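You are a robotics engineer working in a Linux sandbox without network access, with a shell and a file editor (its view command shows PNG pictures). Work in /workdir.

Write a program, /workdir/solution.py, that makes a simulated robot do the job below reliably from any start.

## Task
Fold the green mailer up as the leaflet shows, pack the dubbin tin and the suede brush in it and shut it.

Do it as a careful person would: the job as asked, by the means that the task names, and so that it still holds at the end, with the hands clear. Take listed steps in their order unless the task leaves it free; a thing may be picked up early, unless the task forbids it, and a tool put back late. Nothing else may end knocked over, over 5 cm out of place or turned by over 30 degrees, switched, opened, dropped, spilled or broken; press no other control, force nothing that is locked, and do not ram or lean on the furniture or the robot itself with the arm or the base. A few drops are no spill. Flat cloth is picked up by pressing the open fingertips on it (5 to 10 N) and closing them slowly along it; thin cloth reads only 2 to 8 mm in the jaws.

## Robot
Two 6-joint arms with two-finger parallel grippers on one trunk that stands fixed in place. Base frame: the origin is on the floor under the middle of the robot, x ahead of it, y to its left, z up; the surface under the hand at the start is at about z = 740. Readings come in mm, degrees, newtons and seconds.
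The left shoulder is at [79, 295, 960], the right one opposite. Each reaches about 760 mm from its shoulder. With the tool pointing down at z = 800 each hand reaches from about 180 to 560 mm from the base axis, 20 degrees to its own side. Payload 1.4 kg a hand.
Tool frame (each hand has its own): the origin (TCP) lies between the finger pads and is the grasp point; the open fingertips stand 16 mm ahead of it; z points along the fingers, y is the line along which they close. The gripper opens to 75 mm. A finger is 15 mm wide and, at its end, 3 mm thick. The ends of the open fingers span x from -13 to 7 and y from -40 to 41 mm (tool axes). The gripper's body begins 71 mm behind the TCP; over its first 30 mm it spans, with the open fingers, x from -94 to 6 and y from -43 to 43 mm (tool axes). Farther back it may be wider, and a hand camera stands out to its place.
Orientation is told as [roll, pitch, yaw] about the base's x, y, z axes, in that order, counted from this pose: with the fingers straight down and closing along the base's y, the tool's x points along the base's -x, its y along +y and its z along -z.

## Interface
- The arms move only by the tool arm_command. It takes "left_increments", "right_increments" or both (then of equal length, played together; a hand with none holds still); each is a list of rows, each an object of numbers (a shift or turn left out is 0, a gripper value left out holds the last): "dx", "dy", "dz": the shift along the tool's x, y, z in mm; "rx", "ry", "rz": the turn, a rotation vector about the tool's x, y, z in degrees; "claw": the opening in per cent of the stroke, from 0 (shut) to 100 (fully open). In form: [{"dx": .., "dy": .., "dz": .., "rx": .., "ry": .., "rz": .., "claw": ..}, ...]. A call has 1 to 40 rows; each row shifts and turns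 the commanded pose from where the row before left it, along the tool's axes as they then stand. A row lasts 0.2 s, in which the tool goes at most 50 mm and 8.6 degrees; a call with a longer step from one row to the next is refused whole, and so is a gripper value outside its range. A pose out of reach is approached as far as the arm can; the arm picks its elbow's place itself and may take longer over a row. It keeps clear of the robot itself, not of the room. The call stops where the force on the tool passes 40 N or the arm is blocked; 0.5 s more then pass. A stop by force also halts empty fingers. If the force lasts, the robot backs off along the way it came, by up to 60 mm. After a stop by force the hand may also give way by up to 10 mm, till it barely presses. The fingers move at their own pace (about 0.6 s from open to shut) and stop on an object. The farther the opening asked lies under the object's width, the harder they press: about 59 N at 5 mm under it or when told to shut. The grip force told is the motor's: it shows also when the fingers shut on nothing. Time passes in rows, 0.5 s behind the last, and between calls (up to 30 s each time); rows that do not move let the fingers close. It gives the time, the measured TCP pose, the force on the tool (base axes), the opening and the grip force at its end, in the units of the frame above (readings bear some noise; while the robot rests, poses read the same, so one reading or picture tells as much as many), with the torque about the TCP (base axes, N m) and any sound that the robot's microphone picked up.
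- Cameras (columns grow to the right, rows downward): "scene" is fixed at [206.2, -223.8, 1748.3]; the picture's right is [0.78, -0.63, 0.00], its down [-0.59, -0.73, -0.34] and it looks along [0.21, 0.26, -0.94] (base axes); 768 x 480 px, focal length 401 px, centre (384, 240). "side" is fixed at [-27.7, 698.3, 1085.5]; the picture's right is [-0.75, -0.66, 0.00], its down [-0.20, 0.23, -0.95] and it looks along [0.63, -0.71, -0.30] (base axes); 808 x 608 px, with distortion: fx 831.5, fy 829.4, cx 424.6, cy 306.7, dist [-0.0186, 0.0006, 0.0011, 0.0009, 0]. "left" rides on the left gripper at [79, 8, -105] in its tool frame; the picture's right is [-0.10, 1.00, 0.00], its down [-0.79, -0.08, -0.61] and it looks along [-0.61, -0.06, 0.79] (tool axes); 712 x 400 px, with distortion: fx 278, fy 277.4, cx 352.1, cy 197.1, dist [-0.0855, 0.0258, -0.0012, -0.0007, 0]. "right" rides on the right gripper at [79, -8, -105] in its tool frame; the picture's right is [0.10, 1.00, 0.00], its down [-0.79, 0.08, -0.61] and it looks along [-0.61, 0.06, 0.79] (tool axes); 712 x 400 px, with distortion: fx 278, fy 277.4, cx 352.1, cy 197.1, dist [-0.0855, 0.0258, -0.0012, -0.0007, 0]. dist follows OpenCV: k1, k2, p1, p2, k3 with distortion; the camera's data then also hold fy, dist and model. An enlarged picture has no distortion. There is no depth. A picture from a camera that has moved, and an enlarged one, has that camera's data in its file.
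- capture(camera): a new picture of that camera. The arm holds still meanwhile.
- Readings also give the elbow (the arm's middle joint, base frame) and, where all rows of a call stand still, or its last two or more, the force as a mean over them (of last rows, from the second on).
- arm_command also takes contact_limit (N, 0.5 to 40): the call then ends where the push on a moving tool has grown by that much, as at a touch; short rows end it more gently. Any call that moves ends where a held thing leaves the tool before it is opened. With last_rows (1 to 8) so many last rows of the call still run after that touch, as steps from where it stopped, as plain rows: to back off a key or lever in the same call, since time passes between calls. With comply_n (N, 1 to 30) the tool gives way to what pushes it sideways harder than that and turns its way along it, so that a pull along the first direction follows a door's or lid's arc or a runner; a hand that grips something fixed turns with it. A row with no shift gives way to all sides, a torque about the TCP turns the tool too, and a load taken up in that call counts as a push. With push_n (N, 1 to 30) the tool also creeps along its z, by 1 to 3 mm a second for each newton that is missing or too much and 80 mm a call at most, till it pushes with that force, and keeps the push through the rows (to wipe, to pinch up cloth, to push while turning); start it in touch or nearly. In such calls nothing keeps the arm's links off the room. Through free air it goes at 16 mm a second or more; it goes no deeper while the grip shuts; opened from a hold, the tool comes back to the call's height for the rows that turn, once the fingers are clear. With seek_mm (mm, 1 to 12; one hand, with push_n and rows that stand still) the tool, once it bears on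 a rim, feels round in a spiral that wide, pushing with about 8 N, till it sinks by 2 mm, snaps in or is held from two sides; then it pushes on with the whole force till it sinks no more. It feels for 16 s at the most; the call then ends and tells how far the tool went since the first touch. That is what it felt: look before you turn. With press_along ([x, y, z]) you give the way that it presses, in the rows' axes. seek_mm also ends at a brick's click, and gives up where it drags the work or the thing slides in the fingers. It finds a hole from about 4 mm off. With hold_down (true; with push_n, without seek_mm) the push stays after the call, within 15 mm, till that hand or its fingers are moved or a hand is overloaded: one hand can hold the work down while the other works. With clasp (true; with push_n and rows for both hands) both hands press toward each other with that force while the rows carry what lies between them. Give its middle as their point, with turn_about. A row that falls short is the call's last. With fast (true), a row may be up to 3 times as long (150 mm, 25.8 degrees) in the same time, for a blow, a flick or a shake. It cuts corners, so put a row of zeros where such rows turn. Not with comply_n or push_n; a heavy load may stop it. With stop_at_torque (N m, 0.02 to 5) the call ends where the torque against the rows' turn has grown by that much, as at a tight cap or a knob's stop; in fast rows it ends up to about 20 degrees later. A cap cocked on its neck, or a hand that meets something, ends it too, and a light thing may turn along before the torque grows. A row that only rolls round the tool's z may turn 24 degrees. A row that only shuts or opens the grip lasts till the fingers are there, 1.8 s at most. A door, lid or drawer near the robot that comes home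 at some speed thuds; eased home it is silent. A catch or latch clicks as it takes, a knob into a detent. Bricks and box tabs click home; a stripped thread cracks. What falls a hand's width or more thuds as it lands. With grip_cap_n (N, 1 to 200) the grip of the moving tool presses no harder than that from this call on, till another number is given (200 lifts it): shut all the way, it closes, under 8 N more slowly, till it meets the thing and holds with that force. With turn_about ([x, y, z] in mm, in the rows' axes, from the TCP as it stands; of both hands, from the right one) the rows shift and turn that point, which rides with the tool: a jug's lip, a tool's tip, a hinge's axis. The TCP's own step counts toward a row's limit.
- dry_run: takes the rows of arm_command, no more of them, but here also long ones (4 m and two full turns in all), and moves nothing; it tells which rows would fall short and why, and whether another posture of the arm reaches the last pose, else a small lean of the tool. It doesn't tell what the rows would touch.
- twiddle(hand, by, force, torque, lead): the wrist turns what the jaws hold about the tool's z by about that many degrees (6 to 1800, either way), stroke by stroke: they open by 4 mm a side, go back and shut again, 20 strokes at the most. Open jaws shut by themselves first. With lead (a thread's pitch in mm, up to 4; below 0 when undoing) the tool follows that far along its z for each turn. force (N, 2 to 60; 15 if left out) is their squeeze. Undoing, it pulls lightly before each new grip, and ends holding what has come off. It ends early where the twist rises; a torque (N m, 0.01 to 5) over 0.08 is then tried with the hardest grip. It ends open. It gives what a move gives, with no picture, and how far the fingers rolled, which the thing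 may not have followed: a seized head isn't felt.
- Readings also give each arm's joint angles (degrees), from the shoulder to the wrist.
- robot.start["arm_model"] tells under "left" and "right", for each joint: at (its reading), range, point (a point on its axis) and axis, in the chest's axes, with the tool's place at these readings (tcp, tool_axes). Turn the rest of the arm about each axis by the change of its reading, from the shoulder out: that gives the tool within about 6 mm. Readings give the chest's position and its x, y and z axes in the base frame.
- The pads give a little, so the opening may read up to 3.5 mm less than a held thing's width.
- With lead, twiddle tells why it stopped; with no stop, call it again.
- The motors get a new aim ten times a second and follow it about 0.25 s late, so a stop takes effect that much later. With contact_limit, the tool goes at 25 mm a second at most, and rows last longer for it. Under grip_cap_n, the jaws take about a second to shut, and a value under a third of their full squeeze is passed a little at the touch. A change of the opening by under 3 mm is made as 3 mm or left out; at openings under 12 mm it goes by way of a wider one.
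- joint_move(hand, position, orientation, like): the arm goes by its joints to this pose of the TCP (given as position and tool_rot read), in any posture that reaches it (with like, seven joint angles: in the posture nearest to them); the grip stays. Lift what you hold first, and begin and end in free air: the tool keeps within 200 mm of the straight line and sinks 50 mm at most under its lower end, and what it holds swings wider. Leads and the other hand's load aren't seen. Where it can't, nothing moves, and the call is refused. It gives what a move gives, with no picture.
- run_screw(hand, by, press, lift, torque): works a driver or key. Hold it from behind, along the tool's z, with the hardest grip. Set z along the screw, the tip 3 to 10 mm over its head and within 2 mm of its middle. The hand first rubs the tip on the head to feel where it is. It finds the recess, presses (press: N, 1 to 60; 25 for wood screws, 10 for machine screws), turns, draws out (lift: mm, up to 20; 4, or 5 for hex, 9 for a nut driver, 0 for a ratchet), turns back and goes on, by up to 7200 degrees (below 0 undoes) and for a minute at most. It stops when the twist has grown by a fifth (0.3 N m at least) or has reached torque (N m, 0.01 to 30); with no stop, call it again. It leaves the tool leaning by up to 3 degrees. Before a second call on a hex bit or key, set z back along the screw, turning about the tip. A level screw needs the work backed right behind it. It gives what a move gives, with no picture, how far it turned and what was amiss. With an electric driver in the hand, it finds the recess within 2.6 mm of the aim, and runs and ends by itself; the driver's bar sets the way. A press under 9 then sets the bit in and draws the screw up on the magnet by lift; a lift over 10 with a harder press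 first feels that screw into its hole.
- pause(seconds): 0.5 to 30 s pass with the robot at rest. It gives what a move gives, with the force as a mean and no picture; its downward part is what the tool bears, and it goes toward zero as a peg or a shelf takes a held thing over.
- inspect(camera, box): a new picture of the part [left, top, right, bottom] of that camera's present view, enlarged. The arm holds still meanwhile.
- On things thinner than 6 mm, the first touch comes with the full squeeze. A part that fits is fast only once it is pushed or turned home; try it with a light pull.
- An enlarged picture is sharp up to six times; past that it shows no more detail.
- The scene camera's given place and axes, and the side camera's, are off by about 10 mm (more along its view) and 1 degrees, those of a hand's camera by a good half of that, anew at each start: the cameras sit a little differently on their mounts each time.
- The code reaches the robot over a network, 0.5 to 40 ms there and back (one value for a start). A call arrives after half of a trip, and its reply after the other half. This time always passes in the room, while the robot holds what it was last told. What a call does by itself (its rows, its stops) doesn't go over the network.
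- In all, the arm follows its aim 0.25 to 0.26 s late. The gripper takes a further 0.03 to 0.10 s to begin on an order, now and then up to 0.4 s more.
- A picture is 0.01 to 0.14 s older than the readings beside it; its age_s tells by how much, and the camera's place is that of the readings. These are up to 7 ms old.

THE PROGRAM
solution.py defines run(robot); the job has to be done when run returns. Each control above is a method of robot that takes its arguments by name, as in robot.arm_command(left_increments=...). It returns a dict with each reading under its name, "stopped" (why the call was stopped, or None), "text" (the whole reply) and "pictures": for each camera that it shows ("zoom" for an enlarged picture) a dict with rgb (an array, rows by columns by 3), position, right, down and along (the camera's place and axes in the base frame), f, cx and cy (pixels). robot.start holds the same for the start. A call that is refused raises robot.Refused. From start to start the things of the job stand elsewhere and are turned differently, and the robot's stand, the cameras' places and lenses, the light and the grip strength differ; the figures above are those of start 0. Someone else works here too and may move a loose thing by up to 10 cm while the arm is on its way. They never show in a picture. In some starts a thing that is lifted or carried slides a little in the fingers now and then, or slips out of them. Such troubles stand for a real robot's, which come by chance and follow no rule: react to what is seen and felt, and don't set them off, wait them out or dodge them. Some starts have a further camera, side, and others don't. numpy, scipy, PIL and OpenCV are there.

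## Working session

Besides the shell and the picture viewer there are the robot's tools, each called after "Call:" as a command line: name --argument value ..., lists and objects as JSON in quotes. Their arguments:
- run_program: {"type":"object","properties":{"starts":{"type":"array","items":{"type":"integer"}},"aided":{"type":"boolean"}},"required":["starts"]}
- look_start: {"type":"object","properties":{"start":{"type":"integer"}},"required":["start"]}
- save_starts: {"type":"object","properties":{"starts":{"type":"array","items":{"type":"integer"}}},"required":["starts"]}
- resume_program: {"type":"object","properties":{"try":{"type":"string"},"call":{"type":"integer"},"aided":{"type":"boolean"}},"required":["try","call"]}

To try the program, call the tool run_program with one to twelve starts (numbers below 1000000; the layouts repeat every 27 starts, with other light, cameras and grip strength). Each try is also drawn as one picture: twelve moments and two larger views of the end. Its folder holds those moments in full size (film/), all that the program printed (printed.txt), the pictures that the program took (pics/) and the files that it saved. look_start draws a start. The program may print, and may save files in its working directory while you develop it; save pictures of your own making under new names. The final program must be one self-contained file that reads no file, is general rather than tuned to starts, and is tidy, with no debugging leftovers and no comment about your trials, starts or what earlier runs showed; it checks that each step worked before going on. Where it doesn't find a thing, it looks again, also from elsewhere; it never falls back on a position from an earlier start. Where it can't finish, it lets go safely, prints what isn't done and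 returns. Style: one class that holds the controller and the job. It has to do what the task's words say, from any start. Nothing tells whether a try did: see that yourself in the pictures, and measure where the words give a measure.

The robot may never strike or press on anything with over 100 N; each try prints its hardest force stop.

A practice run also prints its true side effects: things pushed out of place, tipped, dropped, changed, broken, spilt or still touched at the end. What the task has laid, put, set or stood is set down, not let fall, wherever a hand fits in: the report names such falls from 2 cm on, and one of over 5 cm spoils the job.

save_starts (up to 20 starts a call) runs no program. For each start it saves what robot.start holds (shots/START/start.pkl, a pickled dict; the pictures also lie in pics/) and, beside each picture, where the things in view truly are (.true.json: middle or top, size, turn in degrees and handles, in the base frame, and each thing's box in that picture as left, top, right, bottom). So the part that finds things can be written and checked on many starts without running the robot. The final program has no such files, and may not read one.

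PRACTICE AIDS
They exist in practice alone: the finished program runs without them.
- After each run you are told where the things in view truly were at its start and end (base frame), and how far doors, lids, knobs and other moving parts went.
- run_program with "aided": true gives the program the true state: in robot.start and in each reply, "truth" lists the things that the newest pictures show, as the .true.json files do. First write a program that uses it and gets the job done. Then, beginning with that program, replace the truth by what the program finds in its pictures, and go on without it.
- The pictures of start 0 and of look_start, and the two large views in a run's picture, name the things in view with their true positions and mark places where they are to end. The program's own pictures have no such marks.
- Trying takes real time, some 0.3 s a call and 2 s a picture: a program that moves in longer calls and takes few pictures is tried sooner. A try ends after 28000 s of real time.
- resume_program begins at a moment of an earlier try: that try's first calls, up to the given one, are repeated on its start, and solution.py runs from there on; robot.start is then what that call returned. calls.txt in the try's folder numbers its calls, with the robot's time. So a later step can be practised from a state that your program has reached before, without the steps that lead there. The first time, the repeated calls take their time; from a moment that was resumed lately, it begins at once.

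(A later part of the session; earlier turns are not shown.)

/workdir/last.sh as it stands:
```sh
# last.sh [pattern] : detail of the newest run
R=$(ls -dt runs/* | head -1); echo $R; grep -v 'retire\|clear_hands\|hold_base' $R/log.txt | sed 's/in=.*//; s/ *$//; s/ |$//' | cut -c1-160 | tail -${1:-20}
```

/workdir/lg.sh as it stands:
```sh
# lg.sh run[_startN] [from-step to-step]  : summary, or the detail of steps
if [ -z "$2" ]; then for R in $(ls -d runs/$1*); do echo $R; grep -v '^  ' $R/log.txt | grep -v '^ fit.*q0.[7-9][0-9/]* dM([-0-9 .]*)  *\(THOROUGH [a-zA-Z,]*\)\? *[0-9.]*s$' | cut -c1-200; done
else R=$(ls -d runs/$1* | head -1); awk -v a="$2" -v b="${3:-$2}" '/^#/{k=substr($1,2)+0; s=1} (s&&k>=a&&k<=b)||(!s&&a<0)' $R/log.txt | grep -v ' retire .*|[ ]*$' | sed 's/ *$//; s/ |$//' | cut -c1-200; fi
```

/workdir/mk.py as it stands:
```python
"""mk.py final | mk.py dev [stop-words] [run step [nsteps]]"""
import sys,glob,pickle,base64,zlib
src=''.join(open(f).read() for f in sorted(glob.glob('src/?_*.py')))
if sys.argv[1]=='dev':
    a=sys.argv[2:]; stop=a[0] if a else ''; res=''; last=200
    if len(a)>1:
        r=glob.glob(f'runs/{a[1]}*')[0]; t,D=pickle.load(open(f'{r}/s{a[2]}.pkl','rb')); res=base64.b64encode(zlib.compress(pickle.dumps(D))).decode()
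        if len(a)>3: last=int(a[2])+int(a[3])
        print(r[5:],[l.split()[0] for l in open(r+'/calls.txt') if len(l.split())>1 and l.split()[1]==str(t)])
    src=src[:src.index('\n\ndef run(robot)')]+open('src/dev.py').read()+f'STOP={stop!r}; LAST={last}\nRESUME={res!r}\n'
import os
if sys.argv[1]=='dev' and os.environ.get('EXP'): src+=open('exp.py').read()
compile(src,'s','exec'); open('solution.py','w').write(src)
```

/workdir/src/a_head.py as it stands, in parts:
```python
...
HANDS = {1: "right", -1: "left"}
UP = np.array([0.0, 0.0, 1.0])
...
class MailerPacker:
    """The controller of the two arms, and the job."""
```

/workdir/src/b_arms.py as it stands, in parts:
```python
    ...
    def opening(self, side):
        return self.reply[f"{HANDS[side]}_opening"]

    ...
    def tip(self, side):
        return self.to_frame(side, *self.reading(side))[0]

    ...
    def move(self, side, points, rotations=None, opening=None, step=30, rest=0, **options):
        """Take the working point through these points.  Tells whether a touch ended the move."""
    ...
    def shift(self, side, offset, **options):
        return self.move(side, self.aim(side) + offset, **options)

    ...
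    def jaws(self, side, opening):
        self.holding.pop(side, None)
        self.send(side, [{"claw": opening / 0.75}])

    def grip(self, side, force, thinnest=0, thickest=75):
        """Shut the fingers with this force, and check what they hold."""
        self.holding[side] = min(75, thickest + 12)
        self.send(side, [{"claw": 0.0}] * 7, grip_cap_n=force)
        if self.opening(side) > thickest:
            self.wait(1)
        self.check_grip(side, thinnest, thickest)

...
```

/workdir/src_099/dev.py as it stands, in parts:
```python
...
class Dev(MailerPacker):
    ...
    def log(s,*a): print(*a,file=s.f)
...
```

```bash
cd /workdir && for r in 098_start41 098_start51 098_start53 098_start67 102_start112 102_start133 102_start125 102_start41; do echo == $r; grep '^#\|^!!' runs/$r/log.txt | sed 's/lid=[-0-9]* tk=[-0-9]* //; s/M=[-0-9,t]*//' | awk '/raise the right/{f=1} f' | head -14 | cut -c1-170; tail -2 runs/$r/log.txt | cut -c1-150; done
```

```text
== 098_start41
#15 t720.1 [F=87 B=84 lfe=89 lbe=87 rfe=93 rbe=79 rt=8 ri=23 ] -> raise the right wall
#16 t778.4 [F=87 B=82 lfe=89 lbe=87 rfe=93 rbe=80 ro=51 rt=42 ri=26 ] -> roll the right wall in
#17 t862.1 [F=87 B=83 lfe=89 lbe=87 rfe=89 rbe=89 ro=90 rt=77 ri=102 ] -> square the walls for the right side
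#18 t911.0 [F=87 B=90 lfe=89 lbe=87 rfe=89 rbe=90 ro=90 rt=77 ri=102 ] -> roll the right wall in
#19 t974.3 [F=88 B=88 lfe=89 lbe=87 rfe=89 rbe=89 ro=90 rt=79 ri=100 ] -> curl the left flap
#20 t1025.7 [F=88 B=88 lfe=89 lbe=87 lt=9 li=23 rfe=89 rbe=89 ro=90 rt=79 ri=100 ] -> raise the left wall
#21 t1088.7 [F=88 B=88 lfe=88 lbe=87 lo=50 lt=46 li=24 rfe=89 rbe=89 ro=90 rt=79 ri=100 ] -> roll the left wall in
#22 t1155.8 [F=89 B=89 lfe=90 lbe=90 lo=90 lt=80 li=100 rfe=90 rbe=90 ro=90 rt=79 ri=100 ] -> pack the brush
#23 t1209.2 [F=89 B=89 lfe=90 lbe=90 lo=90 lt=80 li=100 rfe=90 rbe=90 ro=90 rt=79 ri=100 ] brush(29 5 15 1) -> pack the tin
#24 t1251.5 [F=89 B=89 lfe=90 lbe=90 lo=90 lt=80 li=100 rfe=90 rbe=90 ro=90 rt=79 ri=100 ] tin(-24 19 13 ) brush(33 4 15 1) -> fold the right wing
#25 t1318.8 [F=89 B=91 lid=2 lfe=90 lbe=90 lo=90 lt=80 li=100 rfe=90 rbe=90 ro=90 rt=79 ri=100 rw=102 ] tin(-23 17 13 ) brush(33 1 15 1) -> fold the left wing
#26 t1383.8 [F=90 B=91 lid=2 lfe=90 lbe=90 lo=90 lt=80 li=100 lw=102 rfe=90 rbe=90 ro=90 rt=79 ri=100 rw=102 ] tin(-23 13 13 ) brush(32 -2 15 1) -> turn the box sideways
#27 t1409.4 [F=90 B=91 lid=2 lfe=90 lbe=90 lo=90 lt=80 li=100 lw=102 rfe=90 rbe=90 ro=90 rt=79 ri=100 rw=102 ] tin(-30 7 13 ) brush(27 -0 15 -3) -> push the brush back
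#28 t1435.9 [F=90 B=90 lid=-2 lfe=90 lbe=90 lo=90 lt=80 li=100 lw=102 rfe=90 rbe=90 ro=90 rt=79 ri=100 rw=86 ] tin(-29 8 13 ) brush(29 1 15 -6) -> bend the tuck flap
!! The mailer is folded, packed and shut.
END t1589 calls 896 wall 1525
== 098_start51
#16 t745.5 [F=87 B=86 lfe=92 lbe=88 rfe=94 rbe=82 rt=22 ri=6 ] -> raise the right wall
#17 t805.7 [F=87 B=84 lfe=92 lbe=88 rfe=94 rbe=83 ro=52 rt=51 ri=6 ] -> raise the right wall
#18 t868.1 [F=87 B=84 lfe=92 lbe=88 rfe=94 rbe=83 ro=52 rt=51 ri=6 ] -> roll the right wall in
#19 t947.0 [F=86 B=85 lfe=92 lbe=88 rfe=89 rbe=83 ro=52 rt=55 ri=65 ] -> roll the right wall in
#20 t1023.6 [F=86 B=84 lfe=92 lbe=87 rfe=90 rbe=89 ro=90 rt=74 ri=105 ] -> roll the right wall in
#21 t1079.5 [F=88 B=88 lfe=92 lbe=87 rfe=89 rbe=89 ro=90 rt=80 ri=99 ] -> curl the left flap
#22 t1129.9 [F=88 B=88 lfe=92 lbe=87 lt=7 li=11 rfe=89 rbe=89 ro=90 rt=80 ri=99 ] -> raise the left wall
#23 t1191.7 [F=88 B=88 lfe=89 lbe=88 lo=49 lt=54 li=13 rfe=89 rbe=89 ro=90 rt=80 ri=99 ] -> roll the left wall in
#24 t1244.5 [F=89 B=89 lfe=90 lbe=90 lo=90 lt=80 li=99 rfe=90 rbe=90 ro=90 rt=80 ri=99 ] -> pack the brush
#25 t1293.5 [F=89 B=89 lfe=90 lbe=90 lo=90 lt=80 li=99 rfe=90 rbe=90 ro=90 rt=80 ri=99 ] brush(29 5 15 1) -> pack the tin
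#26 t1331.5 [F=89 B=89 lfe=90 lbe=90 lo=90 lt=80 li=99 rfe=90 rbe=90 ro=90 rt=80 ri=99 ] tin(-24 22 13 ) brush(32 5 15 0) -> fold the right wing
#27 t1400.2 [F=89 B=91 tk=-4 lfe=90 lbe=90 lo=90 lt=80 li=99 rfe=90 rbe=90 ro=90 rt=80 ri=99 rw=103 ] tin(-24 21 13 ) brush(33 2 15 0) -> fold the left wing
#28 t1465.7 [F=90 B=91 tk=-4 lfe=90 lbe=90 lo=90 lt=80 li=99 lw=102 rfe=90 rbe=90 ro=90 rt=80 ri=99 rw=103 ] tin(-24 20 13 ) brush(32 1 15 0) -> turn the box sideways
#29 t1489.3 [F=90 B=91 tk=-4 lfe=90 lbe=90 lo=90 lt=80 li=98 lw=102 rfe=90 rbe=90 ro=90 rt=80 ri=99 rw=103 ] tin(-31 14 13 ) brush(25 -2 15 -3) -> push the brush back
!! The mailer is folded, packed and shut.
END t1678 calls 992 wall 1609
== 098_start53
#11 t588.5 [F=86 B=86 lfe=93 lbe=85 rfe=90 rbe=83 rt=9 ri=10 ] -> raise the right wall
#12 t644.9 [F=86 B=84 lfe=93 lbe=85 rfe=90 rbe=83 ro=50 rt=53 ri=12 ] -> roll the right wall in
#13 t726.2 [F=86 B=85 lfe=93 lbe=85 rfe=89 rbe=83 ro=52 rt=54 ri=65 ] -> roll the right wall in
#14 t792.6 [F=88 B=88 lfe=93 lbe=85 rfe=89 rbe=89 ro=90 rt=80 ri=99 ] -> curl the left flap
#15 t840.0 [F=88 B=88 lfe=93 lbe=85 lt=19 li=4 rfe=89 rbe=89 ro=90 rt=80 ri=99 ] -> raise the left wall
#16 t897.0 [F=88 B=88 lfe=90 lbe=85 lo=51 lt=57 li=5 rfe=89 rbe=89 ro=90 rt=80 ri=99 ] -> roll the left wall in
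#17 t949.7 [F=89 B=89 lfe=90 lbe=89 lo=90 lt=81 li=98 rfe=90 rbe=90 ro=90 rt=80 ri=99 ] -> pack the brush
!! pack the brush: the brush is not where it was
#18 t960.9 [F=89 B=89 lfe=90 lbe=89 lo=90 lt=81 li=98 rfe=90 rbe=90 ro=90 rt=80 ri=99 ] -> pack the brush
#19 t1006.3 [F=89 B=89 lfe=90 lbe=90 lo=90 lt=81 li=98 rfe=90 rbe=90 ro=90 rt=80 ri=99 ] brush(28 5 15 0) -> pack the tin
#20 t1044.3 [F=89 B=89 lfe=90 lbe=90 lo=90 lt=81 li=98 rfe=90 rbe=90 ro=90 rt=80 ri=99 ] tin(-22 22 13 ) brush(34 4 15 -1) -> fold the right wing
#21 t1106.4 [F=89 B=91 lid=3 lfe=90 lbe=90 lo=90 lt=81 li=98 rfe=90 rbe=90 ro=90 rt=80 ri=99 rw=102 ] tin(-22 21 13 ) brush(34 2 15 0) -> fold the left wing
#22 t1172.5 [F=90 B=91 lid=3 lfe=90 lbe=90 lo=90 lt=81 li=98 lw=102 rfe=90 rbe=90 ro=90 rt=80 ri=99 rw=102 ] tin(-22 19 13 ) brush(34 -0 15 -1) -> turn the box sideways
#23 t1198.3 [F=90 B=91 lid=3 lfe=90 lbe=90 lo=90 lt=81 li=98 lw=102 rfe=90 rbe=90 ro=90 rt=80 ri=99 rw=102 ] tin(-30 16 13 ) brush(26 -3 15 -5) -> push the brush back
!! The mailer is folded, packed and shut.
END t1377 calls 785 wall 1368
== 098_start67
#12 t654.0 [F=86 B=85 lid=-2 lfe=92 lbe=86 rfe=88 rbe=85 rt=9 ri=10 ] -> raise the right wall
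#13 t710.4 [F=86 B=84 lid=-2 lfe=92 lbe=86 rfe=88 rbe=85 ro=48 rt=53 ri=12 ] -> square the walls for the right side
#14 t768.5 [F=86 B=85 lid=-2 lfe=92 lbe=86 rfe=88 rbe=85 ro=48 rt=53 ri=12 ] -> roll the right wall in
#15 t843.0 [F=86 B=85 lid=-2 lfe=92 lbe=86 rfe=88 rbe=85 ro=52 rt=55 ri=65 ] -> roll the right wall in
#16 t922.6 [F=85 B=84 lid=-2 lfe=91 lbe=86 rfe=88 rbe=85 ro=52 rt=54 ri=64 ] -> square the walls for the right side
#17 t975.1 [F=85 B=85 lid=-2 lfe=91 lbe=86 rfe=88 rbe=85 ro=52 rt=54 ri=64 ] -> roll the right wall in
#18 t1054.8 [F=85 B=84 lid=-2 lfe=91 lbe=86 rfe=88 rbe=85 ro=52 rt=54 ri=64 ] -> square the walls for the right side
#19 t1118.5 [F=85 B=85 lid=-2 lfe=91 lbe=86 rfe=88 rbe=85 ro=52 rt=54 ri=64 ] -> roll the right wall in
#20 t1181.3 [F=88 B=88 lid=-2 lfe=91 lbe=86 rfe=89 rbe=89 ro=90 rt=80 ri=99 ] -> curl the left flap
#21 t1228.4 [F=88 B=88 lid=-2 lfe=91 lbe=86 lt=12 li=14 rfe=89 rbe=89 ro=90 rt=80 ri=99 ] -> raise the left wall
#22 t1288.4 [F=88 B=88 lid=-2 lfe=88 lbe=86 lo=51 lt=57 li=15 rfe=89 rbe=89 ro=90 rt=80 ri=99 ] -> roll the left wall in
#23 t1344.9 [F=89 B=89 lid=-2 lfe=90 lbe=90 lo=90 lt=81 li=98 rfe=90 rbe=90 ro=90 rt=80 ri=99 ] -> pack the brush
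#24 t1393.8 [F=89 B=89 lid=-2 lfe=90 lbe=90 lo=90 lt=81 li=98 rfe=90 rbe=90 ro=90 rt=80 ri=99 ] brush(25 4 15 1) -> pack the tin
#25 t1435.9 [F=89 B=89 lid=-2 lfe=90 lbe=90 lo=90 lt=81 li=98 rfe=90 rbe=90 ro=90 rt=80 ri=99 ] tin(-25 20 13 ) brush(32 3 15 -2) -> fold the right wing
!! The mailer is folded, packed and shut.
END t1777 calls 1025 wall 1692
== 102_start112
#12 t646.0 [F=92 B=83 lid=-11 lfe=94 lbe=81 rfe=93 rbe=84 rt=14 ri=14 ] -> raise the right wall
#13 t701.9 [F=92 B=82 lid=-11 lfe=94 lbe=81 rfe=93 rbe=84 ro=50 rt=47 ri=15 ] -> roll the right wall in
#14 t779.2 [F=91 B=84 lid=-11 lfe=94 lbe=81 rfe=89 rbe=84 ro=52 rt=50 ri=66 ] -> roll the right wall in
#15 t854.6 [F=91 B=83 lid=-11 lfe=94 lbe=81 rfe=89 rbe=84 ro=52 rt=49 ri=66 ] -> roll the right wall in
#16 t932.7 [F=91 B=83 lid=-11 lfe=94 lbe=81 rfe=90 rbe=89 ro=90 rt=76 ri=103 ] -> square the walls for the right side
#17 t982.4 [F=91 B=83 lid=-11 lfe=94 lbe=81 rfe=90 rbe=90 ro=90 rt=76 ri=103 ] -> square the walls for the right side
#18 t1030.0 [F=91 B=90 lid=-11 lfe=94 lbe=81 rfe=90 rbe=90 ro=90 rt=76 ri=103 ] -> roll the right wall in
#19 t1083.7 [F=91 B=88 lid=-11 lfe=94 lbe=80 rfe=90 rbe=89 ro=90 rt=80 ri=100 ] -> curl the left flap
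#20 t1129.7 [F=91 B=88 lid=-12 lfe=94 lbe=80 lt=12 li=14 rfe=90 rbe=89 ro=90 rt=80 ri=100 ] -> raise the left wall
#21 t1184.0 [F=91 B=88 lid=-12 lfe=91 lbe=85 lo=49 lt=54 li=15 rfe=90 rbe=89 ro=90 rt=80 ri=100 ] -> roll the left wall in
#22 t1254.4 [F=90 B=89 lid=-12 lfe=90 lbe=90 lo=90 lt=80 li=100 rfe=90 rbe=90 ro=90 rt=80 ri=100 ] -> pack the brush
#23 t1307.2 [F=90 B=89 lid=-12 lfe=90 lbe=90 lo=90 lt=80 li=100 rfe=90 rbe=90 ro=90 rt=80 ri=100 ] brush(28 5 15 0) -> pack the tin
#24 t1349.6 [F=90 B=89 lid=-12 lfe=90 lbe=90 lo=90 lt=80 li=100 rfe=90 rbe=90 ro=90 rt=80 ri=100 ] tin(-23 20 13 ) brush(34 4 15 -2) -> fold the right wing
#25 t1412.3 [F=90 B=91 lfe=90 lbe=90 lo=90 lt=80 li=100 rfe=90 rbe=90 ro=90 rt=80 ri=100 rw=103 ] tin(-24 17 13 ) brush(33 1 15 -2) -> fold the left wing
!! The mailer is folded, packed and shut.
END t1673 calls 956 wall 1905
== 102_start133
#17 t813.0 [F=93 B=86 lfe=95 lbe=84 rfe=98 rbe=71 rt=8 ri=14 ] -> raise the right wall
#18 t871.4 [F=92 B=78 lfe=95 lbe=84 rfe=98 rbe=77 ro=51 rt=36 ri=18 ] -> square the walls for the right side
#19 t920.7 [F=92 B=85 lfe=95 lbe=84 rfe=98 rbe=82 ro=47 rt=36 ri=18 ] -> raise the right wall
#20 t979.0 [F=92 B=83 lfe=95 lbe=84 rfe=98 rbe=80 ro=51 rt=44 ri=18 ] -> roll the right wall in
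#21 t1057.8 [F=92 B=83 lfe=94 lbe=84 rfe=90 rbe=89 ro=90 rt=74 ri=105 ] -> square the walls for the right side
#22 t1105.8 [F=92 B=90 lfe=94 lbe=84 rfe=90 rbe=90 ro=90 rt=74 ri=105 ] -> roll the right wall in
#23 t1163.7 [F=91 B=88 lfe=94 lbe=84 rfe=90 rbe=89 ro=90 rt=79 ri=100 ] -> curl the left flap
#24 t1210.4 [F=91 B=88 lfe=94 lbe=84 lt=15 li=11 rfe=90 rbe=90 ro=90 rt=79 ri=100 ] -> raise the left wall
#25 t1268.6 [F=91 B=88 lfe=92 lbe=85 lo=50 lt=57 li=12 rfe=90 rbe=90 ro=90 rt=79 ri=100 ] -> roll the left wall in
#26 t1324.4 [F=91 B=89 lfe=90 lbe=90 lo=90 lt=81 li=98 rfe=90 rbe=90 ro=90 rt=79 ri=100 ] -> pack the brush
#27 t1368.0 [F=91 B=89 lfe=90 lbe=90 lo=90 lt=81 li=98 rfe=90 rbe=90 ro=90 rt=79 ri=100 ] brush(28 5 15 1) -> pack the tin
#28 t1415.0 [F=91 B=89 lfe=90 lbe=90 lo=90 lt=81 li=98 rfe=90 rbe=90 ro=90 rt=79 ri=100 ] tin(-25 21 13 ) brush(32 3 15 0) -> fold the right wing
#29 t1478.2 [F=91 B=91 tk=-4 lfe=90 lbe=90 lo=90 lt=81 li=98 rfe=90 rbe=90 ro=90 rt=79 ri=100 rw=103 ] tin(-25 19 13 ) brush(32 2 15 0) -> fold the left wing
#30 t1542.6 [F=90 B=91 tk=-3 lfe=90 lbe=90 lo=90 lt=81 li=98 lw=102 rfe=90 rbe=90 ro=90 rt=79 ri=100 rw=103 ] tin(-26 19 13 ) brush(32 2 15 0) -> turn the box sideways
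!! The mailer is folded, packed and shut.
END t1748 calls 1020 wall 1906
== 102_start125
#19 t823.7 [F=92 B=85 lfe=92 lbe=6 rfe=89 rbe=79 rt=7 ri=11 rw=2 ] -> raise the right wall
#20 t881.5 [F=92 B=82 lfe=92 lbe=6 rfe=89 rbe=80 ro=50 rt=43 ri=24 rw=2 ] -> roll the right wall in
#21 t956.9 [F=91 B=83 lfe=92 lbe=6 rfe=89 rbe=81 ro=52 rt=45 ri=66 ] -> roll the right wall in
#22 t1033.9 [F=91 B=82 lfe=92 lbe=6 rfe=89 rbe=81 ro=52 rt=45 ri=66 ] -> roll the right wall in
#23 t1108.4 [F=91 B=82 lfe=92 lbe=6 rfe=89 rbe=81 ro=52 rt=45 ri=67 ] -> roll the right wall in
#24 t1182.2 [F=91 B=82 lfe=92 lbe=6 rfe=89 rbe=81 ro=52 rt=45 ri=67 ] -> roll the right wall in
#25 t1258.2 [F=91 B=82 lfe=92 lbe=6 rfe=89 rbe=81 ro=52 rt=45 ri=67 ] -> roll the right wall in
#26 t1333.6 [F=91 B=82 lfe=92 lbe=6 rfe=89 rbe=81 ro=52 rt=45 ri=67 ] -> roll the right wall in
#27 t1413.4 [F=91 B=82 lfe=92 lbe=6 rfe=89 rbe=81 ro=52 rt=45 ri=67 ] -> roll the right wall in
!! Not done: could not roll the right wall in (7 tries were not enough); the steps after that are left undone.
!! Not done: could not roll the right wall in (7 tries were not enough); the steps after that are left undone.
END t1413 calls 796 wall 1548
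== 102_start41
#15 t750.4 [F=82 B=85 lfe=92 lbe=3 rfe=94 rbe=84 rt=8 ri=23 ] -> raise the right wall
#16 t806.6 [F=82 B=84 lfe=92 lbe=3 rfe=93 rbe=84 ro=49 rt=44 ri=24 ] -> square the walls for the right side
#17 t872.7 [F=93 B=86 lfe=92 lbe=3 rfe=93 rbe=84 ro=49 rt=44 ri=24 ] -> roll the right wall in
#18 t951.9 [F=92 B=85 lfe=92 lbe=3 rfe=89 rbe=84 ro=51 rt=51 ri=66 ] -> roll the right wall in
#19 t1010.5 [F=91 B=88 lfe=92 lbe=3 rfe=90 rbe=89 ro=90 rt=80 ri=99 ] -> curl the left flap
#20 t1063.7 [F=91 B=88 lfe=92 lbe=3 lt=7 li=11 rfe=90 rbe=89 ro=90 rt=80 ri=99 ] -> raise the left wall
#21 t1127.0 [F=91 B=88 lfe=92 lbe=2 lt=43 li=12 rfe=90 rbe=89 ro=90 rt=80 ri=99 ] -> raise the left wall
#22 t1185.6 [F=91 B=88 lfe=92 lbe=2 lt=46 li=12 rfe=90 rbe=89 ro=90 rt=80 ri=99 ] -> raise the left wall
#23 t1243.8 [F=91 B=88 lfe=92 lbe=2 lt=48 li=12 rfe=90 rbe=89 ro=90 rt=80 ri=99 ] -> raise the left wall
#24 t1305.9 [F=91 B=88 lfe=92 lbe=2 lt=49 li=12 rfe=90 rbe=89 ro=90 rt=80 ri=99 ] -> raise the left wall
#25 t1369.2 [F=91 B=88 lfe=92 lbe=2 lt=50 li=12 rfe=90 rbe=89 ro=90 rt=80 ri=99 ] -> raise the left wall
#26 t1426.0 [F=91 B=88 lfe=92 lbe=2 lt=51 li=12 rfe=90 rbe=89 ro=90 rt=80 ri=99 ] -> turn the box to face the robot
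#27 t1452.5 [F=91 B=90 lfe=92 lbe=2 lt=51 li=12 rfe=90 rbe=90 ro=90 rt=80 ri=99 ] -> raise the left wall
#28 t1511.3 [F=91 B=90 lfe=92 lbe=2 lt=52 li=12 rfe=90 rbe=90 ro=90 rt=80 ri=99 ] -> raise the left wall
!! Not done: could not raise the left wall (7 tries were not enough); the steps after that are left undone.
END t1511 calls 838 wall 1559
```

```bash
cd /workdir && sh lg.sh 098_start67 14 | cut -c1-150; sh lg.sh 098_start67 19 | cut -c1-150
```

```text
#14 t768.5 [F=86 B=85 lid=-2 lfe=92 lbe=86 rfe=88 rbe=85 ro=48 rt=53 ri=12 M=445,60,-88] -> roll the right wall in
  [777] l hold_base.fly (60 -11 111) e(0 1 -1) F(1 -2 0) o0
  fit46 left q0.94/141 dM(-10 1 -0.1) [ 0.9  1.3 -1.2  4.4  0.6  0.7]   0.1s
  [779] l hold_base (41 -9 61) e(1 4 -1) F(0 -1 1) o0
  [780] l hold_base.pin. (34 -3 16) e(2 -1 -1) F(1 0 2) o0
  [782] l hold_base.pin. (36 -5 6) e(0 0 0) F(1 -2 1) o0 |  stopped in row 6 (left hand): the force
  [785] l hold_base.pin. (37 -7 2) e(14 -22 -13) F(2 -3 19) o0
  [788] r fly (149 -18 120) e(1 3 0) F(1 -3 0) o48 H14
  fit47 right q0.84/120 dM(-9 1 -0.1) [-0.   1.5 -0.9  2.9 -0.5 -0.5]   0.1s
  [791] r fly (187 -10 38) e(-2 3 0) F(1 0 1) o48 H15
  [794] r press (118 -12 37) e(0 5 1) F(1 -3 1) o48 H14 | B=84 rbe=86 ro=71 rt=64 ri=13
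  [795] r press (89 -7 37) e(-2 0 1) F(2 -3 1) o48 H14 | rfe=90 rbe=90 ro=90 rt=57
  [796] r press (88 -5 33) e(6 -2 -2) F(2 -2 2) o44 H15 | rt=77 ri=16
  [797] r press (88 -2 29) e(8 -5 -3) F(2 -2 2) o40 H14 | rt=91 ri=23
  [798] r press (88 -1 19) e(8 -6 -3) F(2 -2 3) o36 H16 | B=85 rt=96 ri=40
  [800] r press (88 -2 12) e(7 -5 -3) F(2 -1 2) o33 H15 | B=86 rt=98 ri=49
  [802] r  (82 -2 14) e(3 -5 -2) F(-1 3 0) o8 H17 | lo=1 rt=70 ri=110 M=445,61,-88
  [802] r seat_tabs.jaws (84 -5 13) e(1 -2 -1) F(1 -2 0) o17 H15 | ri=109
  [804] r seat_tabs (83 -7 22) e(-1 0 4) F(0 0 -2) o16 H15
  [806] r seat_tabs.grip (82 -8 22) e(0 1 4) F(0 2 0) o10 H15 | rt=69 ri=110 M=445,60,-88
  [808] r seat_tabs (83 -8 19) e(-1 1 -8) F(2 -5 18) o9 H14 | rt=70
  [809] r seat_tabs.jaws (83 -8 12) e(-1 1 -1) F(-1 -1 0) o16 H15 | ri=108
  [810] r seat_tabs (83 -7 23) e(0 0 3) F(0 0 -1) o16 H16
  [812] r seat_tabs.grip (83 -8 23) e(-1 1 3) F(-3 3 1) o9 H15 | ri=110
  [814] r seat_tabs (84 -8 20) e(-2 1 -9) F(2 -6 19) o9 H15
  [815] r seat_tabs.jaws (84 -8 12) e(-2 1 -1) F(0 0 2) o16 H18 | ri=109
  [816] r seat_tabs (83 -7 24) e(-1 0 2) F(-1 0 -1) o16 H16
  [819] r seat_tabs.grip (84 -8 24) e(-2 1 2) F(0 1 0) o9 H16 | rt=69 ri=111 M=445,61,-88
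  [821] r seat_tabs (84 -9 20) e(-2 2 -9) F(4 -7 17) o9 H17
  [822] r seat_tabs.jaws (82 -8 13) e(0 1 -2) F(1 -1 3) o16 H17 | rfe=89 rbe=89 ro=89 rt=73 ri=98
  [823] r seat_tabs (82 -8 23) e(0 1 3) F(-2 0 -3) o16 H16 | ri=96
  [826] r seat_tabs.grip (84 -9 24) e(-2 2 2) F(-2 2 1) o9 H16 | rfe=90 rbe=90 ro=90 rt=69 ri=111
  [828] r seat_tabs (85 -10 20) e(-3 3 -9) F(1 -6 23) o9 H16 | rt=70 ri=110
  [829] r seat_tabs.jaws (82 -8 13) e(0 1 -2) F(0 -1 1) o22 H15 | rfe=89 rbe=89 ro=89 rt=72 ri=94
  [830] r seat_tabs (82 -7 68) e(0 0 2) F(0 0 -2) o22 H14 | B=85 rfe=88 rbe=85 ro=52 rt=55 ri=65
  [832] r  (193 -14 140) e(-3 -6 0) F(-2 2 0) o22 H18
  [834] l free_base.lift (-48 -6 113) e(1 -2 2) F(-1 0 -1) o0 H3 | M=444,61,-88
  [836] l free_base (-192 -35 161) e(2 -5 -1) F(0 1 -1) o0 H3
  [839] l clear_hands.re (316 401 215) e(-6 -1 0) F(-2 -1 0) o0 H1
  [842] r clear_hands.re (314 -401 215) e(-4 1 0) F(-2 1 -1) o22
 fit48 scene q0.72/330 dM(-9 2 0.2)  OFF  rsum:106/120  2.3s
 fit49 scene q0.72/331 dM(-9 2 0.2)  OFF  rsum:104/120 THOROUGH rt,F,ri,ro 3.0s
#19 t1118.5 [F=85 B=85 lid=-2 lfe=91 lbe=86 rfe=88 rbe=85 ro=52 rt=54 ri=64 M=439,66,-88] -> roll the right wall in
  [1129] l hold_base.fly (58 -14 110) e(2 4 0) F(1 -1 1) o0
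  [1130] l hold_base.fly (58 -14 110) e(2 4 0) F(0 -2 1) o0
  [1132] l hold_base.fly (60 -9 111) e(0 -1 -1) F(0 -2 0) o0
  fit66 left q0.94/134 dM(-9 1 0.3) [ 0.8  1.2 -1.1  4.4  0.5  0.6]   0.1s
  [1134] l hold_base (45 -6 59) e(-3 1 1) F(0 0 1) o0
  [1135] l hold_base.pin. (38 0 16) e(-2 -4 -1) F(0 0 2) o0
  [1136] l hold_base.pin. (38 0 16) e(-2 -4 -1) F(0 0 2) o0
  [1138] l hold_base.pin. (36 -4 14) e(0 0 1) F(1 0 0) o0
  [1140] l hold_base.pin. (37 -4 6) e(0 0 0) F(0 -2 1) o0 | M=440,66,-88 stopped in row 6 (left hand): the force
  [1142] l hold_base.pin. (38 -7 2) e(14 -22 -12) F(3 -3 21) o0
  [1145] r fly (151 -18 122) e(-1 3 -2) F(0 -1 1) o48 H15
  fit67 right q0.85/89 dM(-10 1 -0.1) [-0.   1.9 -1.8  4.1 -0.4 -0.4]   0.3s
  [1149] r fly (184 -9 29) e(1 2 -1) F(1 0 0) o48 H14
  [1151] r press (120 -10 28) e(-2 3 0) F(1 -1 1) o48 H14
  [1153] r press (91 -8 36) e(-4 1 2) F(3 -2 2) o48 H13 | B=84 rfe=89 rbe=89 ro=86
  [1154] r press (92 -5 33) e(2 -2 -2) F(1 -3 1) o44 H16 | rbe=88 ro=82
  [1155] r press (92 -5 29) e(4 -2 -3) F(2 -2 1) o40 H16 | ro=81 rt=58 ri=69
  [1156] r press (91 -4 19) e(5 -3 -3) F(1 -1 2) o36 H16 | rbe=89 ro=85 rt=62 ri=81
  [1157] r press (91 -7 9) e(4 0 0) F(2 -2 0) o33 H14 | ro=87 rt=66 ri=85
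  [1159] r  (84 -6 10) e(1 -1 2) F(-2 3 -2) o8 H16 | rfe=90 rbe=90 ro=90 rt=68 ri=112
  [1160] r seat_tabs.jaws (84 -6 10) e(1 -1 2) F(-1 2 -1) o17 H15 | rfe=89 rbe=89 ro=89 rt=70 ri=104
  [1162] r seat_tabs (82 -7 23) e(2 0 3) F(-3 2 -1) o16 H14 | rt=71 ri=98
  [1164] r seat_tabs.grip (82 -7 23) e(2 0 3) F(0 2 0) o12 H17 | rfe=90 rbe=90 ro=90 rt=70 ri=104
  [1166] r seat_tabs (85 -6 16) e(-1 -1 -5) F(1 -2 11) o10 H15 | B=85 rt=80 ri=100  click, click
  [1167] r seat_tabs.jaws (85 -7 12) e(-1 0 -1) F(1 -2 2) o22 H15 | F=88 B=88 rfe=89 rbe=89 ri=99
  [1169] r seat_tabs (84 -6 66) e(0 -1 4) F(0 0 -2) o22 H15
  [1170] r  (188 -14 137) e(2 -6 3) F(-2 2 0) o22 H16
  [1173] l free_base.lift (-48 -4 113) e(0 -2 2) F(1 0 -1) o0 H1 | M=438,67,-88
  [1174] l free_base (-195 -35 160) e(5 -5 0) F(-1 2 -1) o0 H1
  [1178] l clear_hands.re (315 400 216) e(-5 0 -1) F(-2 -1 -1) o0 H1
  [1181] r clear_hands.re (314 -400 216) e(-4 0 -1) F(-3 0 -1) o22
 fit68 scene q0.87/289 dM(-9 1 0.3)    2.2s
```

```bash
cd /workdir && cat > exp.py <<'EOF'
def seat_tabs(self, side):
    x = self.tip(side)[0]
    for pinch in (8, 8, 13, 18):
        if self.clicks[side] > 1:
            break
        self.jaws(side, 16)
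        self.move(side, (x, -7, 34), step=5)
        self.holding[side] = 26
        self.move(side, (x, -7, 4), opening=0, step=2, grip_cap_n=pinch, contact_limit=30)
    self.jaws(side, 22)
    self.move(side, (x, -7, 70), step=10)
MailerPacker.seat_tabs=seat_tabs
EOF
EXP=1 python3 mk.py dev '' 098_start67 14 1
```

```text
098_start67 ['420', '421']
```

Call:
resume_program --try "098_start67" --call 421 --aided true

```text
start 67: the program ran to its end; ended at 841 s after 40 calls; force stops 0; side effects: none; picture: runs/103_start67/film.png
truly, at the start (base frame, mm): green mailer middle [435.0, 10.0, 741.0], turned -22.0 degrees; dubbin tin middle [471.0, 350.0, 750.0], turned 112.0 degrees; green mailer inside top [436.0, 14.0, 743.0], turned -22.0 degrees; suede brush middle [552.0, -140.0, 752.0], turned 55.0 degrees; boot stud middle [508.0, -500.0, 870.0], turned -90.0 degrees; scrap tray middle [460.0, -365.0, 752.0], turned -90.0 degrees; worn stud middle [552.0, -500.0, 866.0], turned -90.0 degrees; green mailer left lid wing middle [406.0, 190.0, 741.0], turned to 0.0 degrees (shut 90.0, open 0.0); green mailer left back ear middle [364.0, 122.0, 741.0], turned to 0.0 degrees (shut 90.0, open 0.0); green mailer tuck flap middle [521.0, 221.0, 741.0], turned to -0.0 degrees (shut 90.0, open 0.0); green mailer front wall middle [405.0, -62.0, 741.0], turned to 0.0 degrees (shut 90.0, open 0.0)
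truly, at the end (base frame, mm): green mailer middle [444.0, 62.0, 741.0], turned -88.0 degrees; dubbin tin middle [471.0, 350.0, 750.0], turned 112.0 degrees; green mailer inside top [448.0, 62.0, 743.0], turned -88.0 degrees; suede brush middle [595.0, -205.0, 752.0], turned 16.0 degrees; boot stud middle [508.0, -500.0, 870.0], turned -90.0 degrees; scrap tray middle [460.0, -365.0, 752.0], turned -90.0 degrees; worn stud middle [552.0, -500.0, 866.0], turned -90.0 degrees; green mailer left inner wall middle [439.0, 230.0, 742.0], turned to -0.0 degrees (shut 90.0, open 0.0); green mailer left wall top middle [439.0, 202.0, 742.0], turned to -0.0 degrees (shut 90.0, open 0.0); green mailer left lid wing middle [500.0, 158.0, 844.0], turned to 0.0 degrees (shut 90.0, open 0.0); green mailer left front ear middle [410.0, 145.0, 766.0], turned to 91.5 degrees (shut 90.0, open 0.0); green mailer left outer wall middle [440.0, 175.0, 742.0], turned to 0.6 degrees (shut 90.0, open 0.0); green mailer left back ear middle [472.0, 149.0, 766.0], turned to 86.1 degrees (shut 90.0, open 0.0); green mailer tuck flap middle [509.0, 63.0, 915.0], turned to 0.6 degrees (shut 90.0, open 0.0); green mailer front wall middle [389.0, 60.0, 766.0], turned to 87.8 degrees (shut 90.0, open 0.0); green mailer lid middle [503.0, 63.0, 842.0], turned to -2.3 degrees (shut 90.0, open 0.0)
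truly, parts that move: green mailer left lid wing turns from 90 (shut) to 0 (open) degrees: 0 at the start, 0 to 0 on the way, 0 at the end; green mailer left back ear turns from 90 (shut) to 0 (open) degrees: 0 at the start, -23.5 to 147.2 on the way, 86.1 at the end; green mailer tuck flap turns from 90 (shut) to 0 (open) degrees: -0 at the start, -13.6 to 8.2 on the way, 0.6 at the end; green mailer front wall turns from 90 (shut) to 0 (open) degrees: 0 at the start, 0 to 144 on the way, 87.8 at the end; green mailer right front ear turns from 90 (shut) to 0 (open) degrees: -0 at the start, -22.3 to 151 on the way, 89.4 at the end; green mailer left front ear turns from 90 (shut) to 0 (open) degrees: -0 at the start, -22.3 to 157.2 on the way, 91.5 at the end; green mailer lid turns from 90 (shut) to 0 (open) degrees: -0 at the start, -25.3 to 46 on the way, -2.3 at the end; green mailer left inner wall turns from 90 (shut) to 0 (open) degrees: -0 at the start, -0 to -0 on the way, -0 at the end
```

```bash
cd /workdir && sh last.sh 26
```

```text
runs/103_start67
  [792] r press (89 -8 38) e(-2 1 0) F(4 -3 2) o48 H15 | rfe=90 rbe=90 ro=90 rt=57
  [794] r press (88 -5 33) e(6 -2 -2) F(1 -3 2) o44 H16 | rt=77 ri=16
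  [794] r press (88 -3 29) e(8 -4 -3) F(2 -2 3) o40 H15 | rt=91 ri=23
  [795] r press (88 -2 20) e(8 -5 -4) F(1 -1 4) o36 H15 | B=85 rt=95 ri=40
  [797] r press (88 -2 12) e(7 -5 -3) F(1 -2 2) o33 H15 | B=86 rt=97 ri=50
  [799] r  (82 -2 14) e(3 -5 -2) F(1 1 1) o8 H16 | lo=1 rt=69 ri=111 M=445,61,-88
  [800] r seat_tabs.jaws (81 -2 14) e(4 -5 -2) F(-1 0 0) o17 H15 | rfe=89 rbe=89 ro=89 rt=72 ri=100
  [802] r seat_tabs (80 -7 29) e(2 0 5) F(0 0 -4) o16 H16 | B=85 ro=88 rt=73 ri=93
  [805] r seat_tabs (82 -3 14) e(0 -4 -10) F(3 -4 17) o13 H16 | rfe=92 rbe=92 ro=91 rt=70 ri=102
  [806] r seat_tabs.jaws (81 -6 6) e(1 -1 -2) F(-1 1 5) o16 H16 | F=85 rfe=90 rbe=90 ro=90 rt=71 ri=100
  [808] r seat_tabs (81 -9 29) e(2 2 5) F(-1 1 -3) o15 H15 | rfe=89 rbe=89 ro=89 rt=74 ri=95
  [812] r seat_tabs (82 -5 10) e(0 -2 -6) F(2 -2 10) o13 H16 | rfe=90 rbe=90 ro=90 rt=69 ri=106
  [813] r seat_tabs.jaws (80 -7 7) e(2 0 -3) F(-1 1 6) o16 H14 | rt=72 ri=98
  [815] r seat_tabs (80 -9 29) e(2 2 5) F(0 0 -3) o15 H14 | rfe=89 rbe=89 ro=89 rt=74 ri=94
  [819] r seat_tabs (83 -7 14) e(-1 0 -10) F(3 -4 14) o10 H15 | rfe=91 rbe=91 ro=91 rt=69 ri=110
  [820] r seat_tabs.jaws (82 -8 8) e(0 1 -4) F(0 1 1) o16 H16 | rfe=89 rbe=89 ro=89 rt=72 ri=102
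  [822] r seat_tabs (81 -10 29) e(1 3 5) F(0 0 -3) o16 H15 | ro=88 ri=94
  [826] r seat_tabs (84 -8 14) e(-2 1 -10) F(4 -8 19) o9 H14 | F=86 B=86 rfe=90 rbe=90 ro=90 rt=80 ri=100  click, click
  [826] r seat_tabs.jaws (83 -11 6) e(-1 4 -2) F(1 -2 2) o22 H15 | F=88 B=88 rfe=89 rbe=89 rt=81 ri=98
  [828] r seat_tabs (83 -10 69) e(0 3 1) F(0 0 -2) o22 H15
  [830] r  (190 -22 140) e(0 2 0) F(-1 2 0) o22 H14
  [832] l free_base.lift (-48 -7 111) e(1 -2 3) F(1 0 -1) o0 H2 | M=444,62,-88
  [834] l free_base (-190 -35 163) e(0 -5 -3) F(2 1 0) o0 H2
 fit48 scene q0.88/281 dM(-10 1 0.0)    2.6s
#15 t840.8 [F=88 B=88 lid=-2 lfe=92 lbe=86 rfe=89 rbe=89 ro=90 rt=81 ri=98 M=444,62,-88] -> curl the left flap
END t841 calls 40 wall 87
```

```bash
cd /workdir && cat > exp.py <<'EOF'
def seat_tabs(self, side):
    x = self.tip(side)[0]
    for pinch in (18, 18, 24, 30):
        if self.clicks[side] > 1:
            break
        self.jaws(side, 16)
        self.move(side, (x, -7, 38), step=5)
        self.holding[side] = 26
        self.move(side, (x, -7, -4), opening=0, step=3, grip_cap_n=pinch, contact_limit=34)
    self.jaws(side, 22)
    self.move(side, (x, -7, 70), step=10)
MailerPacker.seat_tabs=seat_tabs
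EOF
EXP=1 python3 mk.py dev '' 098_start67 14 1
```

```text
098_start67 ['420', '421']
```

Call:
resume_program --try "098_start67" --call 421 --aided true

```text
start 67: the program ran to its end; ended at 839 s after 42 calls; force stops 0; side effects: none; picture: runs/104_start67/film.png
truly, at the start (base frame, mm): green mailer middle [435.0, 10.0, 741.0], turned -22.0 degrees; dubbin tin middle [471.0, 350.0, 750.0], turned 112.0 degrees; green mailer inside top [436.0, 14.0, 743.0], turned -22.0 degrees; suede brush middle [552.0, -140.0, 752.0], turned 55.0 degrees; boot stud middle [508.0, -500.0, 870.0], turned -90.0 degrees; scrap tray middle [460.0, -365.0, 752.0], turned -90.0 degrees; worn stud middle [552.0, -500.0, 866.0], turned -90.0 degrees; green mailer left lid wing middle [406.0, 190.0, 741.0], turned to 0.0 degrees (shut 90.0, open 0.0); green mailer left back ear middle [364.0, 122.0, 741.0], turned to 0.0 degrees (shut 90.0, open 0.0); green mailer tuck flap middle [521.0, 221.0, 741.0], turned to -0.0 degrees (shut 90.0, open 0.0); green mailer front wall middle [405.0, -62.0, 741.0], turned to 0.0 degrees (shut 90.0, open 0.0)
truly, at the end (base frame, mm): green mailer middle [444.0, 62.0, 741.0], turned -88.0 degrees; dubbin tin middle [471.0, 350.0, 750.0], turned 112.0 degrees; green mailer inside top [448.0, 62.0, 743.0], turned -88.0 degrees; suede brush middle [595.0, -205.0, 752.0], turned 16.0 degrees; boot stud middle [508.0, -500.0, 870.0], turned -90.0 degrees; scrap tray middle [460.0, -365.0, 752.0], turned -90.0 degrees; worn stud middle [552.0, -500.0, 866.0], turned -90.0 degrees; green mailer left inner wall middle [438.0, 230.0, 742.0], turned to -0.0 degrees (shut 90.0, open 0.0); green mailer left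 wall top middle [439.0, 203.0, 742.0], turned to -0.0 degrees (shut 90.0, open 0.0); green mailer left lid wing middle [500.0, 159.0, 844.0], turned to 0.0 degrees (shut 90.0, open 0.0); green mailer left front ear middle [410.0, 146.0, 766.0], turned to 91.5 degrees (shut 90.0, open 0.0); green mailer left outer wall middle [440.0, 175.0, 742.0], turned to 0.7 degrees (shut 90.0, open 0.0); green mailer left back ear middle [472.0, 150.0, 766.0], turned to 86.0 degrees (shut 90.0, open 0.0); green mailer tuck flap middle [509.0, 64.0, 915.0], turned to 0.6 degrees (shut 90.0, open 0.0); green mailer front wall middle [389.0, 61.0, 766.0], turned to 87.8 degrees (shut 90.0, open 0.0); green mailer lid middle [503.0, 64.0, 842.0], turned to -2.3 degrees (shut 90.0, open 0.0)
truly, parts that move: green mailer left lid wing turns from 90 (shut) to 0 (open) degrees: 0 at the start, 0 to 0 on the way, 0 at the end; green mailer left back ear turns from 90 (shut) to 0 (open) degrees: 0 at the start, 0 to 86.1 on the way, 86 at the end; green mailer tuck flap turns from 90 (shut) to 0 (open) degrees: -0 at the start, -0 to 0.6 on the way, 0.6 at the end; green mailer front wall turns from 90 (shut) to 0 (open) degrees: 0 at the start, 0 to 87.8 on the way, 87.8 at the end; green mailer left inner wall turns from 90 (shut) to 0 (open) degrees: -0 at the start, -0 to -0 on the way, -0 at the end; green mailer left wall top turns from 90 (shut) to 0 (open) degrees: -0 at the start, -0 to -0 on the way, -0 at the end; green mailer left front ear turns from 90 (shut) to 0 (open) degrees: 91.5 at the start, 91.5 to 91.5 on the way, 91.5 at the end; green mailer left outer wall turns from 90 (shut) to 0 (open) degrees: 0.4 at the start, 0.4 to 0.9 on the way, 0.7 at the end
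```

```bash
cd /workdir && sh last.sh 22 | grep -v 'free_base\|press'; EXP=1 python3 mk.py dev '' 102_start125 20 1
```

```text
runs/104_start67
  [801] r  (81 1 15) e(4 -8 -3) F(-2 4 3) o8 H17 | lo=1 rt=69 ri=111 M=445,61,-88
  [802] r seat_tabs.jaws (79 1 15) e(6 -8 -3) F(-1 1 0) o17 H15 | rfe=89 rbe=89 ro=89 rt=73 ri=96
  [804] r seat_tabs (79 -4 33) e(2 -3 5) F(1 1 -4) o16 H16 | ro=88 ri=91
  [808] r seat_tabs (82 -1 21) e(0 0 0) F(3 -3 8) o12 H17 | F=85 rfe=92 rbe=92 ro=91 rt=69 ri=104 stopped in row 15 (right hand): the forc
  [809] r seat_tabs.jaws (81 -1 18) e(1 1 2) F(1 -2 2) o17 H15 | rfe=89 rbe=89 ro=89 rt=75 ri=94
  [811] r seat_tabs (80 -7 32) e(2 0 6) F(0 2 -2) o14 H17 | rt=76 ri=92
  [814] r seat_tabs (81 -4 23) e(0 0 0) F(4 -5 12) o12 H19 | rfe=92 rbe=92 ro=91 rt=70 ri=103 stopped in row 13 (right hand): the forc
  [815] r seat_tabs.jaws (81 -5 21) e(1 1 3) F(1 -1 2) o16 H13 | rfe=89 rbe=89 ro=89 rt=74 ri=96 M=445,62,-88
  [817] r seat_tabs (79 -8 31) e(2 1 7) F(-4 3 -2) o16 H16 | ro=88 rt=73 ri=92
  [819] r seat_tabs (82 -7 28) e(0 0 0) F(2 -6 14) o11 H18 | rfe=92 rbe=92 ro=91 rt=69 ri=105 stopped in row 11 (right hand): the forc
  [820] r seat_tabs.jaws (81 -7 24) e(1 0 4) F(-1 1 1) o16 H15 | B=84 rfe=89 rbe=89 ro=89 rt=75 ri=93
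  [822] r seat_tabs (79 -8 28) e(2 1 10) F(-1 0 -2) o16 H14 | ri=92
  [824] r seat_tabs (83 -8 24) e(0 0 0) F(4 -8 13) o9 H19 | rfe=90 rbe=90 ro=90 rt=80 ri=101 stopped in row 13 (right hand): the forc click, click
  [825] r seat_tabs.jaws (84 -10 19) e(-1 2 5) F(2 -2 1) o22 H15 | F=88 B=88 rfe=89 rbe=89 ri=99
  [827] r seat_tabs (80 -6 60) e(1 -1 10) F(-1 0 -2) o22 H14
  [829] r  (192 -18 132) e(-2 -2 8) F(-2 3 -1) o22 H18
 fit48 scene q0.88/291 dM(-9 2 0.1)    2.6s
#15 t839.2 [F=88 B=88 lid=-2 lfe=92 lbe=86 rfe=89 rbe=89 ro=90 rt=80 ri=99 M=444,62,-88] -> curl the left flap
END t839 calls 42 wall 82
102_start125 ['482', '483']
```

```bash
cd /workdir && python3 - <<'EOF'
import glob,re
for run in ('096','097','098','102'):
  for f in sorted(glob.glob(f'runs/{run}_start*/log.txt')):
    out=[]; cur=None
    for l in open(f):
        if l[0]=='#':
            if cur is not None: out.append(cur)
            cur=None
            if 'roll the' in l: cur=('R' if 'right wall in' in l else 'L')+re.findall(r'B=(\d+)',l)[0]+':'; n=0
        elif cur is not None:
            if 'seat_tabs.grip' in l: n+=1
            if 'click' in l: cur+=f"{n}{'g' if 'grip' in l else 'j' if 'jaws' in l else ''}x{l.count('click')} "
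    if out: print(f.split('/')[1],' | '.join(out))
EOF
sed -n '/def grip_lid/,/def swing_box/p' src/f_place.py
```

```text
098_start33 R84:1x2  | L88:1gx2 
098_start37 R84:1x2  | L88:1x2 
098_start41 R82: | R90:1x2  | L88:2gx2 
098_start45 R84:1x2  | L88:1gx2 
098_start47 R84:1x2  | L88:1x2 
098_start51 R84: | R85: | R84:1x2  | L88:1gx2 
098_start53 R84: | R85:2x2  | L88:1gx2 
098_start56 R84:1x2  | L88:1x2 
098_start57 R84:1x2  | L88:3gx2 
098_start58 R84:1x2  | L88:1gx2 
098_start63 R85:1x2  | L88:1gx2 
098_start67 R85: | R85: | R85: | R85:1x2  | L88:0x2 
102_start112 R82: | R84: | R83: | R90:1x2  | L88:4x2 
102_start114 R82:2x2  | L88:1x2 
102_start125 R82: | R83: | R82: | R82: | R82: | R82: | R82:
102_start128 R79:1x2 
102_start133 R83: | R90:1x2  | L88:1gx2 
102_start134 R84:2x2  | L88:1x2 
102_start135 R88:1x2  | L88:3x2 
102_start41 R86: | R85:1x2 
102_start67 R84:1x2  | L88:1x2 
    def grip_lid(self, side):
        """Take the tuck flap and the top of the lid together, and hold the lid leaning a little forward."""
        def spot(along):
            turned, shift = self.panel_frames(self.state)["lid"]
            return turned @ (10, 206.1 + along, CARD / 2) + shift

        mirror = self.mirror
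        self.use_frame(self.state, side)
        rotation = tuck_hand(np.clip(99 - self.ajar(), -15, 40), 0, 25)
        self.fly(side, [spot(66) + (60, -6, 15), spot(66) + (30, -6, 0)], rotation, 60)
        self.glance(side)
        self.disturb("lid", "back")
        self.move(side, [spot(58) + (25, -4, 0), spot(10) + (4, -3, 0), spot(-16)], rotation, step=10)
        self.steer(side, on_tuck(82, 0, -16) + (10, 0, 0), tuck_hand(9, 0, 25), tries=3)
        self.grip(side, 50, 1.5, 7)
        self.use_frame(self.state, mirror)

    def drop_lid(self, side):
        self.jaws(side, 44)
        self.shift(side, (32 * side * self.mirror, -10, 72))

    def swing_box(self, goal):
```

```bash
cd /workdir && cat > exp.py <<'EOF'
def seat_tabs(self, side):
    x = self.tip(side)[0]
    for pinch in (8, 5, 12, 3):
        if self.clicks[side] > 1:
            break
        self.jaws(side, 16)
        self.move(side, (x, -7, 28), step=5)
        self.grip(side, pinch)
        for k in range(4):
            if self.clicks[side] < 2:
                print('grip', self.reply[HANDS[side]+'_grip_force'], self.opening(side))
                if self.shift(side, -UP * 7, step=2, contact_limit=24): break
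    self.jaws(side, 22)
    self.move(side, (x, -7, 70), step=10)
MailerPacker.seat_tabs=seat_tabs
EOF
EXP=1 python3 mk.py dev '' 098_start67 14 1
```

```text
098_start67 ['420', '421']
```

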